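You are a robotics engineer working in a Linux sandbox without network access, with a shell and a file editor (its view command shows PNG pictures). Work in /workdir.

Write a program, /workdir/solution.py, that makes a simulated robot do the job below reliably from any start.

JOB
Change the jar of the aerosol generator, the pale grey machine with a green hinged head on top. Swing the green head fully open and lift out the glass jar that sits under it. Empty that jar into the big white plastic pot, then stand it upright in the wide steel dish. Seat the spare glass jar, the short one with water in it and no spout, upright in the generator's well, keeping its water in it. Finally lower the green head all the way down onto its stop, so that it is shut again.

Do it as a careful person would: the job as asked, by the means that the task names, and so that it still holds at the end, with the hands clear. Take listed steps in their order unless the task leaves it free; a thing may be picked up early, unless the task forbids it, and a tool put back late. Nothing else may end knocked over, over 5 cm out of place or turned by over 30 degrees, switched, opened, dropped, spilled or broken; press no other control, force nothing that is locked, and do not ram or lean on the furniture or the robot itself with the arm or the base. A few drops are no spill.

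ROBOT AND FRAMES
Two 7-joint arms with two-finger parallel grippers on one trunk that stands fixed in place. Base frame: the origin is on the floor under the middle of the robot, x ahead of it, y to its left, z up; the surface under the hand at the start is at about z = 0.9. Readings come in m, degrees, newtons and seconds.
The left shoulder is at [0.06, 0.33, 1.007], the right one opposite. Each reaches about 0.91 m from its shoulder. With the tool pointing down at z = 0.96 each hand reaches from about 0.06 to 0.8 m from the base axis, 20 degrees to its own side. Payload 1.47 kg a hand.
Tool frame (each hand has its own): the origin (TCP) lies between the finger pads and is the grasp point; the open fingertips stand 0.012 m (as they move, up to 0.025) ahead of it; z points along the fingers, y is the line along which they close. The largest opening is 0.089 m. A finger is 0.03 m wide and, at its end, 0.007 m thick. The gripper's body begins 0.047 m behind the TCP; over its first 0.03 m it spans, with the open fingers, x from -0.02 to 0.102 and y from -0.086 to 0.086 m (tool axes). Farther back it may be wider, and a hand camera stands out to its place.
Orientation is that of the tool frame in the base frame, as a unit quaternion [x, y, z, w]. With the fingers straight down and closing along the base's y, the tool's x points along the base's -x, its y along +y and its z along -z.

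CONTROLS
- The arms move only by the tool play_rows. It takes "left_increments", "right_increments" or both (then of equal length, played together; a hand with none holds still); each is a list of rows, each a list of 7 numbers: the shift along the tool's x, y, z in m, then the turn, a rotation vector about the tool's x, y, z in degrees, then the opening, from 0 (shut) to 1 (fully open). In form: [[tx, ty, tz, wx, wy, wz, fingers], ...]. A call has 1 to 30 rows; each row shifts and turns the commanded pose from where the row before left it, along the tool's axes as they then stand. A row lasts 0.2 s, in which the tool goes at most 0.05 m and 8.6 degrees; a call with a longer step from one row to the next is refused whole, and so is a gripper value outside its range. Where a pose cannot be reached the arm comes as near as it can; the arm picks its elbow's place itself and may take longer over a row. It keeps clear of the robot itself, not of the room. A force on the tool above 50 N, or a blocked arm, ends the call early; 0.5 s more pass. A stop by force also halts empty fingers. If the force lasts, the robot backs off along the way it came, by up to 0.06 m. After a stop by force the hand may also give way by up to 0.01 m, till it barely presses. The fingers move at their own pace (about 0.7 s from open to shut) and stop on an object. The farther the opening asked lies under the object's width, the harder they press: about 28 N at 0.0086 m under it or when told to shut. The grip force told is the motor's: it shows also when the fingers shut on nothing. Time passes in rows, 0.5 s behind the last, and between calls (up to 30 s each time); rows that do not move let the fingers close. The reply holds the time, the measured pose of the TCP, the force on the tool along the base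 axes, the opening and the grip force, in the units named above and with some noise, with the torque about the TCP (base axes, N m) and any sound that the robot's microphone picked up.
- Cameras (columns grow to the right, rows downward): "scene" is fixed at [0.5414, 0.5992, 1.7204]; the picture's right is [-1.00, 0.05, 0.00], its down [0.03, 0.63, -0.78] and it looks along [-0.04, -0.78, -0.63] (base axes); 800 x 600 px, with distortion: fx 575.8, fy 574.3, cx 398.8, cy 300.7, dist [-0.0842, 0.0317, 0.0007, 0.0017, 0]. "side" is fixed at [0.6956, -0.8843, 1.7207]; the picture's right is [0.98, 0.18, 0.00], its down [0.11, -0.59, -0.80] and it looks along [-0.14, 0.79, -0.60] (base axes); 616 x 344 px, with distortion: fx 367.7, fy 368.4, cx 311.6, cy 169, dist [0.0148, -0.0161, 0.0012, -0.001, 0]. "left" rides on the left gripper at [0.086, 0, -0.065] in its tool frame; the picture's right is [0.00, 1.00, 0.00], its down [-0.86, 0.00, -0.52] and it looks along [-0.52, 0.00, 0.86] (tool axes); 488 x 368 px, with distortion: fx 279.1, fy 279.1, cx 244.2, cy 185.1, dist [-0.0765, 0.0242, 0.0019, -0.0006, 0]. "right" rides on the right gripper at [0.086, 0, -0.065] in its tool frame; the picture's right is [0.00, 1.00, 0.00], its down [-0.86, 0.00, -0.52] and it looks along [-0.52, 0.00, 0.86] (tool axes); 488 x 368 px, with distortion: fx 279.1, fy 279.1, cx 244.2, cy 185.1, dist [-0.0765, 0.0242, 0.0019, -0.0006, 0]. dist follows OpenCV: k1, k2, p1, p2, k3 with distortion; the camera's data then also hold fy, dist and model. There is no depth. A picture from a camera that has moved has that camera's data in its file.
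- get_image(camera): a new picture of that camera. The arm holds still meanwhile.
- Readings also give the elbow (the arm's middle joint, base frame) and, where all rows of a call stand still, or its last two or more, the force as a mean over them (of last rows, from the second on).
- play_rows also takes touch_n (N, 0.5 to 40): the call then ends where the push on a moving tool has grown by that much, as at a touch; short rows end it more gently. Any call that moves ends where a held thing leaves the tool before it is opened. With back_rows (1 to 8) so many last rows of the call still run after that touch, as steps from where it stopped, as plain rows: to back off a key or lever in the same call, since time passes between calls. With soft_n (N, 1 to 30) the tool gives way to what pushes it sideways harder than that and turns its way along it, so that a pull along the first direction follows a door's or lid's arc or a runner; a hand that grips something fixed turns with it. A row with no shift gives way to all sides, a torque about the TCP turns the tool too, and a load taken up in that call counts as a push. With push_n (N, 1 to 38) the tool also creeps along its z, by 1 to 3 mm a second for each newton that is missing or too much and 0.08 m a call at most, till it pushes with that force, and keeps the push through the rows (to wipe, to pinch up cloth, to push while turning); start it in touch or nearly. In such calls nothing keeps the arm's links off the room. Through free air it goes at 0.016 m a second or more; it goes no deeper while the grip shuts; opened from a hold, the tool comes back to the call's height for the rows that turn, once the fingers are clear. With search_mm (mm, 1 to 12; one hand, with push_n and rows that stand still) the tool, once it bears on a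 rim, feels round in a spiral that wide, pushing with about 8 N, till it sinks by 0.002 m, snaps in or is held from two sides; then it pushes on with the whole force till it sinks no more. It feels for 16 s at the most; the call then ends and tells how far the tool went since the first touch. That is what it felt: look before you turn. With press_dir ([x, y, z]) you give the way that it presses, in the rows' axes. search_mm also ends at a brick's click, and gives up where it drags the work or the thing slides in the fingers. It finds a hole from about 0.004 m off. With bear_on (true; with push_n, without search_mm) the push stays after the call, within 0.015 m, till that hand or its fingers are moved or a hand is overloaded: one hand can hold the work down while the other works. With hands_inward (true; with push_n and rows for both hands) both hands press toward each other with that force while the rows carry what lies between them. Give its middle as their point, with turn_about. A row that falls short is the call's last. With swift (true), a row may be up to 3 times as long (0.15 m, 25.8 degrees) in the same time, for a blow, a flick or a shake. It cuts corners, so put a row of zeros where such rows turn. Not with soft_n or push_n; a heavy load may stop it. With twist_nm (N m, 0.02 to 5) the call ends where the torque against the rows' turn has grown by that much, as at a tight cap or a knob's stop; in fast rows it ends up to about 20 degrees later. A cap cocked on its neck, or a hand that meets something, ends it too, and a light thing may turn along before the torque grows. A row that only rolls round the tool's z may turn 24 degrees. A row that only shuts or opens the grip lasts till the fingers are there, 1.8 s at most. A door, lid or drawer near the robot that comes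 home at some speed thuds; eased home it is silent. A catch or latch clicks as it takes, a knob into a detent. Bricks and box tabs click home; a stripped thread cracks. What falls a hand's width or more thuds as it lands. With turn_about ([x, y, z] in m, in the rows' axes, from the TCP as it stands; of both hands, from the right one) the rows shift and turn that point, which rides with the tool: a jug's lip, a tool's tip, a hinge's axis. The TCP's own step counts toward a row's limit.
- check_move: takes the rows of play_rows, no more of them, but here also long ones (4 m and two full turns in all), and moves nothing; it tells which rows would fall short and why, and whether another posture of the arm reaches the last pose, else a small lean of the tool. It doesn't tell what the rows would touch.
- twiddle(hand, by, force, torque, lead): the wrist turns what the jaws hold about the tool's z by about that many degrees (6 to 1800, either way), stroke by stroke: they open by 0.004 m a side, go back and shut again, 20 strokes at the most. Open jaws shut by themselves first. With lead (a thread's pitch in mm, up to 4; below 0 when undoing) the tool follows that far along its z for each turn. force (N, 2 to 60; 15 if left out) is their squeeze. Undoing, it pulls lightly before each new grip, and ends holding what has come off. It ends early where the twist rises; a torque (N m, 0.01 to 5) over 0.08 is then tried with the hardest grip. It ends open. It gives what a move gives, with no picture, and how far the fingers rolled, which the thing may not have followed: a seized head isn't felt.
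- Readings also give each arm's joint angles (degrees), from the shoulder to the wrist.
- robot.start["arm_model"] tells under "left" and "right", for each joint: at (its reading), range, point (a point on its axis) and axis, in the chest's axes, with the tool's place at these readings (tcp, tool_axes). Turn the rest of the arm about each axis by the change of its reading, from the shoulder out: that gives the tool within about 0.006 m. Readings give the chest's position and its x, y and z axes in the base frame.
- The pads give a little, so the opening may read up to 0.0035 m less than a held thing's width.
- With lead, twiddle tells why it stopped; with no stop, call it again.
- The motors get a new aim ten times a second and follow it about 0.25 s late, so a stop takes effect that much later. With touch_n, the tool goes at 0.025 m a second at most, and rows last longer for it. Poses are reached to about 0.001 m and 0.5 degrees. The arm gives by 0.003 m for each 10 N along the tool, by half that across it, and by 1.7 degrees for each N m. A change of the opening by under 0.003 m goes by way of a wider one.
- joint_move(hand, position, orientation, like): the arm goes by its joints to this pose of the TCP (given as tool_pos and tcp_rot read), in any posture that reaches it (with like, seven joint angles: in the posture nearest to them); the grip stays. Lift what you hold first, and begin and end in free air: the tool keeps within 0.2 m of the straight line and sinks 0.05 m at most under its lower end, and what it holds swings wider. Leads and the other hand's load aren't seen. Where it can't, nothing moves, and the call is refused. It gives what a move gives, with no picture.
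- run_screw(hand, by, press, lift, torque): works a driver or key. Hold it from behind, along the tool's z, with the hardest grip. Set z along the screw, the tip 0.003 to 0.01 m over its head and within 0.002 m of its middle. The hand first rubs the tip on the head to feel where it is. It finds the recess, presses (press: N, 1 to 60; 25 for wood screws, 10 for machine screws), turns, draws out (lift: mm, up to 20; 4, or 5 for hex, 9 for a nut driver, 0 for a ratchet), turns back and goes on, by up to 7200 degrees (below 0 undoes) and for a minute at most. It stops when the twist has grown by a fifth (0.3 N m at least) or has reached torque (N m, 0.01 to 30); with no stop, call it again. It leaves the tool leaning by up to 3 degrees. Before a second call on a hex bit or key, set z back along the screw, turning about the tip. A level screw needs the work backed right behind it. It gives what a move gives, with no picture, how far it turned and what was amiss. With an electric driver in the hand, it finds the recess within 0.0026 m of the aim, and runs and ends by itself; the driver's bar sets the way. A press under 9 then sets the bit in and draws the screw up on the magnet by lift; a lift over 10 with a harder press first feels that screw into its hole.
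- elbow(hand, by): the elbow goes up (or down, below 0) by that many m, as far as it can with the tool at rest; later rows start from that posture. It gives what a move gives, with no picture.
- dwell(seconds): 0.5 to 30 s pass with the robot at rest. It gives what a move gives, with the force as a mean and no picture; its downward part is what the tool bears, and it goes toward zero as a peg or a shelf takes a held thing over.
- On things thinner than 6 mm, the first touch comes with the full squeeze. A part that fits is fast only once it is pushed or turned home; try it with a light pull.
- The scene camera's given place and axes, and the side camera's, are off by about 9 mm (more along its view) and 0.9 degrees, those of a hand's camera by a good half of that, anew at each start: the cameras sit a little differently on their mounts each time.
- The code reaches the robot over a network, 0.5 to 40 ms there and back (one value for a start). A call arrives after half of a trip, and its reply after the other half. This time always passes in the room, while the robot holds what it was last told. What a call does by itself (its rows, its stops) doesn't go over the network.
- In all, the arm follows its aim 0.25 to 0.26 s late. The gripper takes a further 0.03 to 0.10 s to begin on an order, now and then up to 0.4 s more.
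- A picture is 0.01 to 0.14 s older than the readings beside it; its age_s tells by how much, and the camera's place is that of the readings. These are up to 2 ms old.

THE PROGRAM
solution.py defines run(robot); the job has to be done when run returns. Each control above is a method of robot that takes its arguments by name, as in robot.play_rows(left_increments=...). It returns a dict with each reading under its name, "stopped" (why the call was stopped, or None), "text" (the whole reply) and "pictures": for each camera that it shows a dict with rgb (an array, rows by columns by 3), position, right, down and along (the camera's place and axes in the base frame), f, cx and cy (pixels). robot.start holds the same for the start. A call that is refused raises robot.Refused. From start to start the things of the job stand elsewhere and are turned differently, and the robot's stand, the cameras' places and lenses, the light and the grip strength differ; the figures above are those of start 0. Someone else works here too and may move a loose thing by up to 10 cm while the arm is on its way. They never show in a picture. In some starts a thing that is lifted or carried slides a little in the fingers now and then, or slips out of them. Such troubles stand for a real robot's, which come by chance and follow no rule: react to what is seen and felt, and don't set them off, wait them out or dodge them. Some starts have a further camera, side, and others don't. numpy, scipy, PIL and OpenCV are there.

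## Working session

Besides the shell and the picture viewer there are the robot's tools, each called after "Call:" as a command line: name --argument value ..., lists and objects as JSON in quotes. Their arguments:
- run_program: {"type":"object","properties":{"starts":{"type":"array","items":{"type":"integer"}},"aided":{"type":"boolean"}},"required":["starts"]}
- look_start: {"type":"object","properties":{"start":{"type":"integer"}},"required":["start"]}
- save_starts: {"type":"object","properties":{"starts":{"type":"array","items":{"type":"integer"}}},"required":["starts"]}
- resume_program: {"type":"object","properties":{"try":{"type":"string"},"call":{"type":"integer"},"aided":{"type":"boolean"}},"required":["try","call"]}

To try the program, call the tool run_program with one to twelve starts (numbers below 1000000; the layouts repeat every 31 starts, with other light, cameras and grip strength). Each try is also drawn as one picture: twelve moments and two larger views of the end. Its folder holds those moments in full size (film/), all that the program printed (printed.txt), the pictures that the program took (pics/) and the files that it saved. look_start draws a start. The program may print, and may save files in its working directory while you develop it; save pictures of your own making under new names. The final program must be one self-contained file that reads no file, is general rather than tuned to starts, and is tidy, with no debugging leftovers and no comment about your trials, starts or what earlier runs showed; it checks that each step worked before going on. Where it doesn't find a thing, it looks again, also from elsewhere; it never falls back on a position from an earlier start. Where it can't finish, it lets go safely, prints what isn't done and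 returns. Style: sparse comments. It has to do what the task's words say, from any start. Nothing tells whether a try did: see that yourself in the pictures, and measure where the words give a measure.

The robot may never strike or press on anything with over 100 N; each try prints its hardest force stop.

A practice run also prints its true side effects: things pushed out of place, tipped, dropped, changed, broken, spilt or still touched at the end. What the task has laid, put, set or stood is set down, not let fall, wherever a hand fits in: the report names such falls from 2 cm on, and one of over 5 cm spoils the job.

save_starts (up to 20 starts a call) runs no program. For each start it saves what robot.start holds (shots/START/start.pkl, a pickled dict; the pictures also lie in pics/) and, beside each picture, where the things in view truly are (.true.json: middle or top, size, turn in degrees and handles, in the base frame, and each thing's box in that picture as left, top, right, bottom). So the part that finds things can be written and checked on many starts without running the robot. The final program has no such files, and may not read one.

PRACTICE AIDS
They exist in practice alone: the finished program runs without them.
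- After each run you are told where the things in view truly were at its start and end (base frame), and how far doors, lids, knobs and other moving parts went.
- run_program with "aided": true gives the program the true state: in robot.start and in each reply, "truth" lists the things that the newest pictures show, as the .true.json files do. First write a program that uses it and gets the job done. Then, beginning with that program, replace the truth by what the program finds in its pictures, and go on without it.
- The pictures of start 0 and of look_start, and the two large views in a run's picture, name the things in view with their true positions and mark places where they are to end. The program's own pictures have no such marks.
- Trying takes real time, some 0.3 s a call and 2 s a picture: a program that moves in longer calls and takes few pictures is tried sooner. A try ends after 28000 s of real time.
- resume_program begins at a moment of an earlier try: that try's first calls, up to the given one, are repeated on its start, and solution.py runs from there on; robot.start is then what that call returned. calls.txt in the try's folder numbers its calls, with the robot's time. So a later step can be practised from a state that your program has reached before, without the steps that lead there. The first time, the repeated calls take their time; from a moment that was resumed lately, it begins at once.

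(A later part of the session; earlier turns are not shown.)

Call:
run_program --starts '[124,125,126,128,129,130,131,132]' --aided true

```text
start 124: the program ran to its end; ended at 340 s after 188 calls; force stops 0; side effects: none; picture: runs/029_start124/film.png
truly, at the start (base frame, m): generator head middle [0.774, -0.09, 1.091], turned to -0.0 degrees (shut 0.0, open 100.0); generator jar middle [0.755, -0.09, 1.039], turned -90.0 degrees; waste water pot middle [0.399, -0.399, 0.965], turned -18.0 degrees; steel parts dish middle [0.34, -0.035, 0.921], turned 130.0 degrees; spare jar middle [0.45, 0.122, 0.939], turned -6.0 degrees; well of the generator top [0.755, -0.09, 1.0], turned -90.0 degrees
truly, at the end (base frame, m): generator head middle [0.774, -0.09, 1.091], turned to -0.0 degrees (shut 0.0, open 100.0); generator jar middle [0.34, -0.034, 0.953], turned -155.0 degrees; waste water pot middle [0.399, -0.399, 0.965], turned -18.0 degrees; steel parts dish middle [0.34, -0.035, 0.921], turned 130.0 degrees; spare jar middle [0.756, -0.089, 1.039], turned -35.0 degrees; well of the generator top [0.755, -0.09, 1.0], turned -90.0 degrees
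truly, parts that move: generator head turns from 0 (shut) to 100 (open) degrees: -0 at the start, -0 to 100 on the way, -0 at the end; lab oven door turns from 0 (shut) to 110 (open) degrees: 0 at the start, 0 to 0 on the way, 0 at the end; lab oven heat dial turns from 0 (shut) to 270 (open) degrees: 0 at the start, 0 to 0 on the way, 0 at the end; cleaner spray trigger turns from 0 (shut) to 20 (open) degrees: -0 at the start, -0 to -0 on the way, -0 at the end; lab balance side door slides from 0 (shut) to 108 (open) mm: 0 at the start, 0 to 0 on the way, 0 at the end; generator switch turns from -12 (shut) to 12 (open) degrees: -12 at the start, -12 to -12 on the way, -12 at the end; fan speed dial turns from -120 (shut) to 120 (open) degrees: -120 at the start, -120 to -120 on the way, -120 at the end; fan switch turns from -12 (shut) to 12 (open) degrees: -12 at the start, -12 to -12 on the way, -12 at the end
cpu 69 pics 46

start 125: the program ran to its end; ended at 343 s after 188 calls; force stops 0; side effects: none; picture: runs/029_start125/film.png
truly, at the start (base frame, m): generator head middle [0.774, 0.01, 1.091], turned to -0.0 degrees (shut 0.0, open 100.0); generator jar middle [0.755, 0.01, 1.039], turned -90.0 degrees; waste water pot middle [0.365, -0.466, 0.965], turned -14.0 degrees; steel parts dish middle [0.29, 0.034, 0.921], turned 156.0 degrees; spare jar middle [0.446, 0.395, 0.939], turned 51.0 degrees; well of the generator top [0.755, 0.01, 1.0], turned -90.0 degrees; clogged filter middle [0.57, -0.37, 0.95], turned -77.0 degrees; absolute filter middle [0.545, -0.46, 0.95], turned -86.0 degrees; memory card middle [0.53, -0.28, 0.902], turned -78.0 degrees; coarse filter middle [0.565, -0.555, 0.95], turned -99.0 degrees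; test record card middle [0.53, -0.13, 0.901], turned -90.0 degrees; memory card middle [0.62, -0.265, 0.902], turned -107.0 degrees
truly, at the end (base frame, m): generator head middle [0.774, 0.01, 1.091], turned to -0.0 degrees (shut 0.0, open 100.0); generator jar middle [0.29, 0.034, 0.953], turned -43.0 degrees; waste water pot middle [0.365, -0.466, 0.965], turned -14.0 degrees; steel parts dish middle [0.29, 0.034, 0.921], turned 156.0 degrees; spare jar middle [0.757, 0.009, 1.039], turned -18.0 degrees; well of the generator top [0.755, 0.01, 1.0], turned -90.0 degrees
truly, parts that move: generator head turns from 0 (shut) to 100 (open) degrees: -0 at the start, -0 to 100 on the way, -0 at the end; cleaner spray trigger turns from 0 (shut) to 20 (open) degrees: -0 at the start, -0 to -0 on the way, -0 at the end; lab balance side door slides from 0 (shut) to 108 (open) mm: 0 at the start, 0 to 0 on the way, 0 at the end; generator switch turns from -12 (shut) to 12 (open) degrees: -12 at the start, -12 to -12 on the way, -12 at the end; fan speed dial turns from -120 (shut) to 120 (open) degrees: -120 at the start, -120 to -120 on the way, -120 at the end; fan switch turns from -12 (shut) to 12 (open) degrees: -12 at the start, -12 to -12 on the way, -12 at the end; top drawer slides from 0 (shut) to 475 (open) mm: 0 at the start, 0 to 0 on the way, 0 at the end; lab balance tare button slides from 0 (shut) to 2 (open) mm: -0 at the start, -0 to -0 on the way, -0 at the end
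cpu 69 pics 46

start 126: the program ran to its end; ended at 324 s after 188 calls; force stops 0; side effects: none; picture: runs/029_start126/film.png
truly, at the start (base frame, m): generator head middle [0.824, 0.16, 1.091], turned to -0.0 degrees (shut 0.0, open 100.0); generator jar middle [0.805, 0.16, 1.039], turned -90.0 degrees; waste water pot middle [0.361, -0.141, 0.965], turned -137.0 degrees; steel parts dish middle [0.411, 0.093, 0.921], turned -99.0 degrees; spare jar middle [0.536, 0.336, 0.939], turned -131.0 degrees; well of the generator top [0.805, 0.16, 1.0], turned -90.0 degrees; absolute filter middle [0.595, -0.31, 0.95], turned -86.0 degrees; coarse filter middle [0.615, -0.405, 0.95], turned -99.0 degrees; clogged filter middle [0.62, -0.22, 0.95], turned -77.0 degrees
truly, at the end (base frame, m): generator head middle [0.824, 0.16, 1.091], turned to -0.0 degrees (shut 0.0, open 100.0); generator jar middle [0.413, 0.093, 0.953], turned -78.0 degrees; waste water pot middle [0.361, -0.141, 0.965], turned -137.0 degrees; steel parts dish middle [0.411, 0.093, 0.921], turned -99.0 degrees; spare jar middle [0.806, 0.159, 1.039], turned -156.0 degrees; well of the generator top [0.805, 0.16, 1.0], turned -90.0 degrees
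truly, parts that move: generator head turns from 0 (shut) to 100 (open) degrees: -0 at the start, -0 to 100 on the way, -0 at the end; cleaner spray trigger turns from 0 (shut) to 20 (open) degrees: -0 at the start, -0 to -0 on the way, -0 at the end; lab balance side door slides from 0 (shut) to 108 (open) mm: 0 at the start, 0 to 0 on the way, 0 at the end; generator switch turns from -12 (shut) to 12 (open) degrees: -12 at the start, -12 to -12 on the way, -12 at the end; fan speed dial turns from -120 (shut) to 120 (open) degrees: -120 at the start, -120 to -120 on the way, -120 at the end; fan switch turns from -12 (shut) to 12 (open) degrees: -12 at the start, -12 to -12 on the way, -12 at the end
cpu 59 pics 46

start 128: the program ran to its end; ended at 369 s after 196 calls; force stops 0; side effects: none; picture: runs/029_start128/film.png
truly, at the start (base frame, m): generator head middle [0.724, -0.04, 1.091], turned to -0.0 degrees (shut 0.0, open 100.0); generator jar middle [0.705, -0.04, 1.039], turned -90.0 degrees; waste water pot middle [0.278, -0.476, 0.965], turned 105.0 degrees; steel parts dish middle [0.269, -0.053, 0.921], turned -10.0 degrees; spare jar middle [0.549, 0.13, 0.939], turned -25.0 degrees; well of the generator top [0.705, -0.04, 1.0], turned -90.0 degrees
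truly, at the end (base frame, m): generator head middle [0.724, -0.04, 1.091], turned to -0.0 degrees (shut 0.0, open 100.0); generator jar middle [0.269, -0.056, 0.953], turned 94.0 degrees; waste water pot middle [0.278, -0.476, 0.965], turned 105.0 degrees; steel parts dish middle [0.269, -0.053, 0.921], turned -10.0 degrees; spare jar middle [0.705, -0.04, 1.039], turned -74.0 degrees; well of the generator top [0.705, -0.04, 1.0], turned -90.0 degrees
truly, parts that move: generator head turns from 0 (shut) to 100 (open) degrees: -0 at the start, -0 to 100 on the way, -0 at the end; cleaner spray trigger turns from 0 (shut) to 20 (open) degrees: -0 at the start, -0 to -0 on the way, -0 at the end; generator switch turns from -12 (shut) to 12 (open) degrees: -12 at the start, -12 to -12 on the way, -12 at the end; lab oven heat dial turns from 0 (shut) to 270 (open) degrees: 0 at the start, 0 to 0 on the way, 0 at the end; lab oven door turns from 0 (shut) to 110 (open) degrees: 0 at the start, 0 to 0 on the way, 0 at the end; lab balance tare button slides from 0 (shut) to 2 (open) mm: -0 at the start, -0 to -0 on the way, -0 at the end; fan speed dial turns from -120 (shut) to 120 (open) degrees: -120 at the start, -120 to -120 on the way, -120 at the end; fan switch turns from -12 (shut) to 12 (open) degrees: -12 at the start, -12 to -12 on the way, -12 at the end
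  UNWIND 131 0.8 [0.0, 0.0, 0.0, 0.0] 
cpu 74 pics 46

start 129: the program ran to its end; ended at 336 s after 188 calls; force stops 0; side effects: none; picture: runs/029_start129/film.png
truly, at the start (base frame, m): generator head middle [0.824, 0.16, 1.091], turned to -0.0 degrees (shut 0.0, open 100.0); generator jar middle [0.805, 0.16, 1.039], turned -90.0 degrees; waste water pot middle [0.419, -0.165, 0.965], turned -91.0 degrees; steel parts dish middle [0.384, 0.103, 0.921], turned -25.0 degrees; spare jar middle [0.558, 0.319, 0.939], turned 95.0 degrees; well of the generator top [0.805, 0.16, 1.0], turned -90.0 degrees; absolute filter middle [0.595, -0.31, 0.95], turned -86.0 degrees; coarse filter middle [0.615, -0.405, 0.95], turned -99.0 degrees; clogged filter middle [0.62, -0.22, 0.95], turned -77.0 degrees
truly, at the end (base frame, m): generator head middle [0.824, 0.16, 1.091], turned to -0.0 degrees (shut 0.0, open 100.0); generator jar middle [0.384, 0.105, 0.953], turned -93.0 degrees; waste water pot middle [0.419, -0.165, 0.965], turned -91.0 degrees; steel parts dish middle [0.384, 0.103, 0.921], turned -25.0 degrees; spare jar middle [0.804, 0.162, 1.039], turned 79.0 degrees; well of the generator top [0.805, 0.16, 1.0], turned -90.0 degrees
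truly, parts that move: generator head turns from 0 (shut) to 100 (open) degrees: -0 at the start, -0 to 100 on the way, -0 at the end; cleaner spray trigger turns from 0 (shut) to 20 (open) degrees: -0 at the start, -0 to -0 on the way, -0 at the end; generator switch turns from -12 (shut) to 12 (open) degrees: -12 at the start, -12 to -12 on the way, -12 at the end; fan speed dial turns from -120 (shut) to 120 (open) degrees: -120 at the start, -120 to -120 on the way, -120 at the end; fan switch turns from -12 (shut) to 12 (open) degrees: -12 at the start, -12 to -12 on the way, -12 at the end
cpu 59 pics 46

start 130: the program ran to its end; ended at 334 s after 188 calls; force stops 0; side effects: none; picture: runs/029_start130/film.png
truly, at the start (base frame, m): generator head middle [0.724, -0.24, 1.091], turned to -0.0 degrees (shut 0.0, open 100.0); generator jar middle [0.705, -0.24, 1.039], turned -90.0 degrees; waste water pot middle [0.313, -0.592, 0.965], turned 169.0 degrees; steel parts dish middle [0.292, -0.285, 0.921], turned -72.0 degrees; spare jar middle [0.304, 0.023, 0.939], turned 88.0 degrees; well of the generator top [0.705, -0.24, 1.0], turned -90.0 degrees; weighing dish middle [0.48, 0.265, 0.912], turned -90.0 degrees; stirring spoon middle [0.54, 0.41, 0.907], turned -83.0 degrees; salt pot middle [0.52, 0.16, 0.93], turned -90.0 degrees; lab oven heat dial middle [0.509, 0.575, 0.972], turned to 0.0 degrees (shut 0.0, open 270.0); lab balance tare button middle [0.661, 0.28, 0.961], slid to -0.0 (shut 0.0, open 0.002); beaker middle [0.5, 0.05, 0.947], turned -90.0 degrees; cleaner spray trigger middle [0.713, 0.13, 1.125], turned to -0.0 degrees (shut 0.0, open 20.0); lab oven door middle [0.526, 0.732, 1.255], turned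 to 0.0 degrees (shut 0.0, open 110.0)
truly, at the end (base frame, m): generator head middle [0.723, -0.24, 1.091], turned to -0.0 degrees (shut 0.0, open 100.0); generator jar middle [0.292, -0.284, 0.953], turned -165.0 degrees; waste water pot middle [0.313, -0.592, 0.965], turned 170.0 degrees; steel parts dish middle [0.292, -0.285, 0.921], turned -71.0 degrees; spare jar middle [0.707, -0.24, 1.039], turned 5.0 degrees; well of the generator top [0.705, -0.24, 1.0], turned -90.0 degrees; lab oven door middle [0.526, 0.732, 1.255], turned to 0.0 degrees (shut 0.0, open 110.0)
truly, parts that move: generator head turns from 0 (shut) to 100 (open) degrees: -0 at the start, -0 to 100 on the way, -0 at the end; lab oven heat dial turns from 0 (shut) to 270 (open) degrees: 0 at the start, 0 to 0 on the way, 0 at the end; lab balance tare button slides from 0 (shut) to 2 (open) mm: -0 at the start, -0 to -0 on the way, -0 at the end; cleaner spray trigger turns from 0 (shut) to 20 (open) degrees: -0 at the start, -0 to -0 on the way, -0 at the end; lab oven door turns from 0 (shut) to 110 (open) degrees: 0 at the start, 0 to 0 on the way, 0 at the end; generator switch turns from -12 (shut) to 12 (open) degrees: -12 at the start, -12 to -12 on the way, -12 at the end; fan speed dial turns from -120 (shut) to 120 (open) degrees: -120 at the start, -120 to -120 on the way, -120 at the end; fan switch turns from -12 (shut) to 12 (open) degrees: -12 at the start, -12 to -12 on the way, -12 at the end
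cpu 58 pics 46

start 131: the program ran to its end; ended at 457 s after 258 calls; force stops 0; side effects: none; picture: runs/029_start131/film.png
truly, at the start (base frame, m): generator head middle [0.724, 0.26, 1.091], turned to -0.0 degrees (shut 0.0, open 100.0); generator jar middle [0.705, 0.26, 1.039], turned -90.0 degrees; waste water pot middle [0.327, -0.134, 0.965], turned -167.0 degrees; steel parts dish middle [0.286, 0.111, 0.921], turned -134.0 degrees; spare jar middle [0.292, 0.392, 0.939], turned 150.0 degrees; well of the generator top [0.705, 0.26, 1.0], turned -90.0 degrees; coarse filter middle [0.515, -0.305, 0.95], turned -99.0 degrees; absolute filter middle [0.495, -0.21, 0.95], turned -86.0 degrees; clogged filter middle [0.52, -0.12, 0.95], turned -77.0 degrees
truly, at the end (base frame, m): generator head middle [0.724, 0.26, 1.091], turned to -0.0 degrees (shut 0.0, open 100.0); generator jar middle [0.285, 0.111, 0.953], turned 174.0 degrees; waste water pot middle [0.327, -0.134, 0.965], turned -166.0 degrees; steel parts dish middle [0.286, 0.111, 0.921], turned -134.0 degrees; spare jar middle [0.704, 0.262, 1.039], turned -158.0 degrees; well of the generator top [0.705, 0.26, 1.0], turned -90.0 degrees
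truly, parts that move: generator head turns from 0 (shut) to 100 (open) degrees: -0 at the start, -0 to 100 on the way, -0 at the end; cleaner spray trigger turns from 0 (shut) to 20 (open) degrees: -0 at the start, -0 to -0 on the way, -0 at the end; generator switch turns from -12 (shut) to 12 (open) degrees: -12 at the start, -12 to -12 on the way, -12 at the end; fan speed dial turns from -120 (shut) to 120 (open) degrees: -120 at the start, -120 to -120 on the way, -120 at the end; fan switch turns from -12 (shut) to 12 (open) degrees: -12 at the start, -12 to -12 on the way, -12 at the end; lab balance side door slides from 0 (shut) to 108 (open) mm: 0 at the start, 0 to 0 on the way, 0 at the end; lab balance tare button slides from 0 (shut) to 2 (open) mm: -0 at the start, -0 to -0 on the way, -0 at the end
  held 95 [-1.3, -0.0, 9.5] h 91 tilt -4/0
 * 96 handle.put_back.seat.lower.move t 185.6 l [0.7021, 0.2607, 1.1042] op 0.0555 stopped in row 1 (left hand): the held thing left the tool; the commanded p []
  survey 151 None {} tilt 0 0
  find 199 old jar True [12.9, 13.7, 0.0]
cpu 84 pics 60

start 132: the program ran to its end; ended at 376 s after 196 calls; force stops 0; side effects: none; picture: runs/029_start132/film.png
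truly, at the start (base frame, m): generator head middle [0.724, -0.04, 1.091], turned to -0.0 degrees (shut 0.0, open 100.0); generator jar middle [0.705, -0.04, 1.039], turned -90.0 degrees; waste water pot middle [0.233, -0.448, 0.965], turned -3.0 degrees; steel parts dish middle [0.251, 0.062, 0.921], turned 95.0 degrees; spare jar middle [0.535, 0.117, 0.939], turned -167.0 degrees; well of the generator top [0.705, -0.04, 1.0], turned -90.0 degrees
truly, at the end (base frame, m): generator head middle [0.724, -0.04, 1.091], turned to -0.0 degrees (shut 0.0, open 100.0); generator jar middle [0.251, 0.062, 0.953], turned 13.0 degrees; waste water pot middle [0.233, -0.448, 0.965], turned -3.0 degrees; steel parts dish middle [0.251, 0.062, 0.921], turned 95.0 degrees; spare jar middle [0.706, -0.039, 1.039], turned 174.0 degrees; well of the generator top [0.705, -0.04, 1.0], turned -90.0 degrees
truly, parts that move: generator head turns from 0 (shut) to 100 (open) degrees: -0 at the start, -0 to 100 on the way, -0 at the end; cleaner spray trigger turns from 0 (shut) to 20 (open) degrees: -0 at the start, -0 to -0 on the way, -0 at the end; generator switch turns from -12 (shut) to 12 (open) degrees: -12 at the start, -12 to -12 on the way, -12 at the end; fan speed dial turns from -120 (shut) to 120 (open) degrees: -120 at the start, -120 to -120 on the way, -120 at the end; fan switch turns from -12 (shut) to 12 (open) degrees: -12 at the start, -12 to -12 on the way, -12 at the end; lab balance side door slides from 0 (shut) to 108 (open) mm: 0 at the start, 0 to 0 on the way, 0 at the end; lab balance tare button slides from 0 (shut) to 2 (open) mm: -0 at the start, -0 to -0 on the way, -0 at the end
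cpu 69 pics 46
```

```bash
cd /workdir; ls; cat bf.sh bt.sh; wc -l src/*.py
```

```text
ba.py
bf.sh
bt.sh
crop.py
dev_aim.py
dev_fail.py
dev_job0.py
dev_moved.py
dev_noside.py
dev_truth.py
dev_wrap.py
devlib.py
e1.py
e2.py
e3.py
e4.py
e5.py
e6.py
e7.py
emu.py
hz.py
kin.py
lg.py
lint.py
lv.py
m1.py
memmon.sh
mont.py
ov.py
ov2.py
ov3.py
pics
runs
shots
solution.py
src
src_bak_ctx5
start0
summ.py
t_c.py
t_c2.py
t_cal.py
t_cmp.py
t_cr.py
t_d.py
t_e.py
t_f.py
t_f2.py
t_f3.py
t_fix.py
t_g.py
t_h.py
t_h2.py
t_h3.py
t_j.py
t_j2.py
t_j3.py
t_lost.py
t_m.py
t_mem.py
t_p.py
t_pk.py
t_pk2.py
t_pl.py
t_pl2.py
t_s.py
t_sv.py
t_v.py
tile.py
tplan.py
view
cd /workdir; cat src/a_core.py src/b1_view.py src/b2_fit.py src/b3_eyes.py src/c_hand.py src/d_plan.py src/e_job.py > solution.py
cd /workdir; sh bf.sh; cat dev_wrap.py "$@" >> solution.py
  420 src/a_core.py
  248 src/b1_view.py
  253 src/b2_fit.py
  148 src/b3_eyes.py
  123 src/c_hand.py
  147 src/d_plan.py
  375 src/e_job.py
 1714 total
```

```bash
cd /workdir; cat src/e_job.py
```

```text
# ---------------------------------------------------------------- the job

class Job:
    TRIES = 4
    # Where a hand looks from: place from the well (y to the hand's own side), height, azimuth, pitch.
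    VIEWS = ((-0.5, 0.42, 1.28, -5, 40), (-0.3, 0.3, 1.28, -40, 55), (-0.46, 0.16, 1.28, 25, 48),
             (-0.44, 0.05, 1.18, 5, 15))

    def __init__(self, robot):
        self.robot, self.reading = robot, robot.start
        self.rng = np.random.default_rng(0)
        self.room = Room()
        self.hands = [Hand(self, side) for side in SIDES]
        self.planner = Planner(self)
        self.jar, self.emptied = OLD, False

    def other(self, hand):
        return self.hands[1 - self.hands.index(hand)]

    def park(self, hand):
        for _ in range(self.TRIES):
            if hand.parked:
                return
            plan = self.planner.park(hand)
            hand.parked = plan["cost"] < Plans.TOO_COSTLY and hand.travel(plan)
            if not hand.parked:
                plan = self.planner.unwind(hand)
                if plan["worst"][:3].max() < 1:
                    hand.travel(plan)
        if not hand.parked:
            raise Failure(f"no free way for the {hand.side} arm")

    def park_both(self):
        for hand in sorted(self.hands, key=lambda h: -abs(h.aim[0][1])):
            self.park(hand)

    def reach(self, way):
        """Brings the better hand to where a step begins; gives it with its plan from there."""
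        well = self.room.generator.well
        hands = [hand for hand in self.hands if np.linalg.norm((well - hand.arm.shoulder)[:2]) < 0.86]
        if not hands:
            raise Failure("the generator is out of reach")
        for _ in range(self.TRIES):
            plans = {hand: way(hand) for hand in hands}
            hand = min(hands, key=lambda h: plans[h]["cost"] + 0.3 * h.parked)
            self.park(self.other(hand))
            if plans[hand]["cost"] >= Plans.TOO_COSTLY:
                self.park(hand)
            elif hand.travel(plans[hand]):
                plan = way(hand, plans[hand])
                if plan["cost"] < min(plans[hand]["cost"] + 2.0, Plans.TOO_COSTLY):
                    return hand, plan
        raise Failure("no free way for either arm")

    def look_round(self):
        self.park_both()
        views, well = self.eyes.take_fixed(), self.room.generator.well
        for hand in self.hands:
            middle = hand.arm.shoulder[1]
            sign = np.sign(middle)
            for x, y, z, azimuth, pitch in self.VIEWS:
                place = vec(max(well[0] + x, 0.29), np.clip(well[1] + sign * y, middle - 0.38, middle + 0.38), z)
                plan = self.planner.view(hand, place, sign * azimuth, pitch)
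                if plan["cost"] < Plans.TOO_COSTLY and hand.travel(plan):
                    views.append(self.eyes.take(hand.side))
            self.park(hand)
        return views

    def survey(self):
        if not (self.room.generator or self.eyes.spot_generator(self.eyes.start_views)):
            self.park_both()
            if not self.eyes.spot_generator([self.eyes.take(camera) for camera in self.eyes.mounts]):
                raise Failure("the generator isn't in view")
        missing = self.eyes.survey(self.look_round())
        if missing:
            raise Failure(f"the {missing} isn't standing anywhere in view")

    def see_head(self, hand):
        for _ in range(2):
            if self.eyes.head(hand):
                return self.room.generator
            hand.must(hand.backed(0.04))
        raise Failure("the generator's head isn't in view")

    def swing_head(self, stop):
        for _ in range(self.TRIES):
            hand, _ = self.reach(lambda *how: self.planner.head(stop, *how))
            if abs(self.see_head(hand).angle - stop) > 5 and self.pinch(hand):
                gen = self.room.generator
                near, end = np.clip(stop, 8.0, HEAD_OPEN - 6.0), np.clip(stop, 1.0, HEAD_OPEN - 1.5)
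                if hand.move(gen.swing(gen.angle, near), step=0.015):
                    hand.move(gen.swing(near, end), step=0.001)
                hand.set_fingers(TAB_WIDTH + 0.014)
                hand.must(hand.backed(0.04))
                gen.angle = stop
            gen = self.room.generator
            pressed = abs(gen.angle - stop) <= 5 and self.press_home(hand, stop)
            hand.set_fingers(MAX_OPENING)
            hand.must(gen.view_pose(gen.angle))
            if abs(self.see_head(hand).angle - stop) < 3 and pressed:
                self.room.generator.angle = stop
                return
        raise Failure("the head didn't reach its stop")

    def pinch(self, hand):
        gen = self.room.generator
        hand.must(gen.pinch_pose(gen.angle, 0.05))
        gen = self.see_head(hand)
        hand.set_fingers(TAB_WIDTH + 0.02)
        hand.must(gen.pinch_pose(gen.angle, 0.025))
        hand.move(gen.pinch_pose(gen.angle), step=0.004, touch=8)
        if np.linalg.norm(hand.pose[0] - gen.pinch_pose(gen.angle)[0]) < 0.005:
            hand.set_fingers(TAB_WIDTH - 0.005)
            if hand.opening > TAB_WIDTH - 0.003:
                return True
            hand.set_fingers(TAB_WIDTH + 0.02)
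        hand.must(hand.backed(0.04))
        return False

    def press_home(self, hand, stop):
        gen = self.room.generator
        hand.set_fingers(0.0)
        if stop < HEAD_OPEN:
            hand.must(hand.shifted(UP * 0.03))
        hand.must(gen.press_pose(stop, 0.02))
        if hand.move(gen.press_pose(stop, 0.008), touch=5):
            hand.move(gen.press_pose(stop, -0.006), step=0.0007, touch=5)
        off = np.linalg.norm(hand.pose[0] - gen.press_pose(stop, 0.0)[0])
        hand.must(gen.press_pose(stop, 0.025))
        return off < 0.005

    def take(self):
        for _ in range(self.TRIES):
            hand, plan = self.reach(lambda *how: self.planner.errand(self.jar, *how))
            if self.close_in(hand, plan):
                return hand
        raise Failure(f"the {self.jar} couldn't be gripped")

    def look_for_jar(self, hand):
        """Tells whether the jar shows from the empty hand; where it doesn't, all is surveyed anew."""
        if self.eyes.find(self.jar, hand):
            return True
        self.withdraw(hand)
        self.survey()
        return False

    def withdraw(self, hand):
        """Takes an open hand away from a jar that may be standing at its fingers."""
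        gap = (self.room.feet[self.jar] + UP * GRIP_HEIGHT - hand.aim[0]) @ hand.aim[1][:, 2]
        if gap < 0.09:
            hand.must(hand.backed(min(0.1 - gap, 0.1)))
        hand.must(hand.shifted(UP * 0.06))

    def close_in(self, hand, plan):
        grasp, azimuth = Grasp(plan["pitch"]), plan["pick"]
        for _ in range(2 * self.TRIES):
            if not self.look_for_jar(hand):
                return False
            foot = self.room.feet[self.jar]
            p, rot = grasp.pose(foot, azimuth)
            off = rot.T @ (p - hand.aim[0])
            if np.hypot(off[0], off[1]) > 0.007:
                if off[2] < 0.09:
                    hand.must(hand.backed(min(0.1 - off[2], 0.06)))
                if self.planner.errand(self.jar, hand, plan)["cost"] > min(plan["cost"] + 2.0, Plans.TOO_COSTLY):
                    hand.must(hand.shifted(UP * 0.08))
                    return False
                hand.must(grasp.pose(foot, azimuth, 0.1))
            elif off[2] > 0.07:
                hand.must(grasp.pose(foot, azimuth, 0.05))
            elif not hand.move((p, rot), touch=5):
                hand.must(hand.backed(0.06))
            else:
                hand.set_fingers(2 * JAR_R - 0.013)
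                if abs(hand.opening - 2 * JAR_R) < 0.004:
                    hand.grasp = grasp
                    self.eyes.held(hand, standing=True)
                    return True
                hand.set_fingers(MAX_OPENING)
                hand.must(hand.backed(0.1))
        return False

    def lift(self, hand):
        """Lifts the jar clear; tells whether it is still held low enough to be carried."""
        foot = hand.foot
        for goal in (foot + UP * CLEAR, self.room.generator.door(hand.azimuth) if in_well(foot) else above(foot)):
            hand.must(hand.carrying(goal), step=0.015)
            self.eyes.held(hand)
            if hand.grasp.height > GRIP_HEIGHT + 0.016:
                return False
        return True

    def planned(self, hand, way, *arguments):
        for _ in range(self.TRIES):
            plan = way(self.planner.holding(hand), *arguments)
            if plan["cost"] < Plans.TOO_COSTLY:
                return plan
        raise Failure(f"no free way on with the {self.jar}")

    def still_there(self, name, hand):
        before = self.room.feet[name]
        return self.eyes.find(name, hand) and np.linalg.norm(self.room.feet[name] - before) < 0.025

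    def empty(self, hand):
        feet = self.room.feet
        for _ in range(self.TRIES):
            plan = self.planned(hand, self.planner.onward, OLD)
            azimuth, aside = plan["pour"], plan["aside"]
            hand.must(hand.carrying(above(feet[POT], azimuth, Planner.STAND_OFF + JAR_R), azimuth))
            hand.raise_elbow()
            if not self.still_there(POT, hand):
                continue
            hand.must(hand.carrying(pour_foot(feet[POT], azimuth, aside)))
            poured = self.still_there(POT, hand)
            if poured:
                self.pour(hand, feet[POT], azimuth, aside)
            hand.must(hand.carrying(above(hand.foot)))
            if poured and not self.eyes.shows_water(hand):
                self.emptied, hand.grasp.level = True, JAR_FLOOR
                return
        raise Failure("the old jar couldn't be emptied")

    def pour(self, hand, pot, azimuth, aside):
        def tipping(a, b):
            return lambda t: hand.grasp.pouring(pot, azimuth, aside, a + (b - a) * t)

        hand.must(tipping(0, 45))
        hand.must(tipping(45, Planner.POUR_TILT), degrees=2.5)
        hand.rest(3.0)
        hand.must(tipping(Planner.POUR_TILT, 0))

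    def bring_near(self, hand, place):
        azimuth = self.planned(hand, self.planner.set_down, place, self.jar)["down"]
        hand.must(hand.carrying(above(place, azimuth, Planner.STAND_OFF), azimuth))
        hand.raise_elbow()

    def lower(self, hand, foot):
        """Lowers the jar till it stands; gives how far over the expected place that was."""
        hand.must(hand.carrying(foot + UP * 0.025))
        if hand.move(hand.carrying(foot - UP * 0.015), step=0.003, touch=4):
            return -np.inf
        return hand.foot[2] - foot[2]

    def let_go(self, hand, height):
        self.room.feet[self.jar], hand.grasp = vec(*hand.foot[:2], height), None
        self.eyes.axes[self.jar] = np.eye(3)
        hand.set_fingers(MAX_OPENING)
        hand.must(hand.backed(0.1))

    def stand_in_dish(self, hand):
        feet = self.room.feet
        self.eyes.held(hand)
        for _ in range(self.TRIES):
            self.bring_near(hand, feet[DISH] + UP * DISH_FLOOR)
            if not self.still_there(DISH, hand):
                continue
            hand.must(hand.carrying(above(feet[DISH])))
            hand.must(hand.carrying(feet[DISH] + UP * (DISH_H + 0.03)))
            if self.still_there(DISH, hand) and abs(self.lower(hand, feet[DISH] + UP * DISH_FLOOR)) < 0.012:
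                return self.let_go(hand, TABLE + DISH_FLOOR)
            hand.must(hand.carrying(above(hand.foot)))
        raise Failure("the old jar found no stand in the dish")

    def bring_over_well(self, hand):
        azimuth = self.planned(hand, self.planner.seat, self.jar)["seat"]
        hand.must(hand.carrying(self.room.generator.door(azimuth), azimuth))
        hand.raise_elbow()
        self.eyes.held(hand)
        hand.must(hand.carrying(self.eyes.well(hand) + UP * CLEAR))
        self.eyes.held(hand)

    def seat(self, hand):
        for _ in range(self.TRIES):
            if np.linalg.norm((hand.foot - self.room.generator.well)[:2]) > 0.01:
                self.bring_over_well(hand)
            well = self.room.generator.well
            height = self.lower(hand, well)
            if height > 0.006:
                hand.feel_down()
                height = hand.foot[2] - well[2]
            if abs(height) < 0.01:
                return self.let_go(hand, well[2])
            hand.must(hand.carrying(well + UP * CLEAR))
            hand.must(hand.carrying(self.room.generator.door(hand.azimuth)))
        raise Failure(f"the {self.jar} didn't go into the well")

    def put_back(self, hand):
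        foot = self.room.feet[self.jar]
        if in_well(foot):
            return self.seat(hand)
        if np.linalg.norm((hand.foot - foot)[:2]) > 0.03:
            self.bring_near(hand, foot)
            hand.must(hand.carrying(above(foot)))
        self.lower(hand, foot)
        self.let_go(hand, foot[2])

    def in_place(self):
        feet = self.room.feet
        if self.eyes.axes[self.jar][2, 2] < np.cos(np.radians(6)):
            return False
        if self.jar == SPARE:
            return np.linalg.norm(feet[SPARE] - self.room.generator.well) < 0.008
        return self.emptied and np.linalg.norm(feet[OLD] - feet[DISH] - UP * DISH_FLOOR) < 0.03

    def handle(self, jar):
        self.jar = jar
        for _ in range(self.TRIES):
            if self.in_place():
                return
            hand = self.take()
            try:
                if not self.lift(hand):
                    self.put_back(hand)
                elif jar == SPARE:
                    self.seat(hand)
                else:
                    if not self.emptied:
                        self.empty(hand)
                    self.stand_in_dish(hand)
            except Slipped:
                self.let_slip(hand)
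                self.survey()
            else:
                if self.look_for_jar(hand):
                    self.withdraw(hand)
        if not self.in_place():
            raise Failure(f"the {jar} didn't get to its place")

    def let_slip(self, hand):
        """Forgets where the jar was and draws the opened fingers away from where it may have landed."""
        self.room.feet.pop(self.jar)
        hand.grasp = None
        hand.set_fingers(MAX_OPENING)
        if hand.aim[0][2] < CARRY_Z + 0.025:
            hand.move(hand.backed(0.1))

    def stand_down(self):
        """Puts back what is held and takes the hands away, as far as that still goes."""
        for hand in self.hands:
            if hand.grasp:
                with suppress(Failure, Slipped, self.robot.Refused):
                    self.put_back(hand)
                    continue
                with suppress(Slipped, self.robot.Refused):
                    if hand.grasp:
                        hand.move(hand.shifted(UP * (TABLE - 0.01 - hand.foot[2])), step=0.004, touch=4)
                self.let_slip(hand)
            elif hand.fingers < 1:
                hand.set_fingers(MAX_OPENING)
                hand.move(hand.backed(0.06))
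        with suppress(Failure, self.robot.Refused):
            self.park_both()


def run(robot):
    job = Job(robot)
    steps = [("open the head", lambda: job.swing_head(HEAD_OPEN)),
             ("empty the old jar and stand it in the dish", lambda: job.handle(OLD)),
             ("seat the spare jar", lambda: job.handle(SPARE)),
             ("shut the head", lambda: job.swing_head(0.0))]
    for _ in range(3):
        try:
            job.survey()
            while steps:
                steps[0][1]()
                del steps[0]
        except (Failure, robot.Refused) as reason:
            print(f"Held up: {reason}.")
        job.stand_down()
        if not steps:
            return
    print(f"Not done: {'; '.join(name for name, _ in steps)}.")
```

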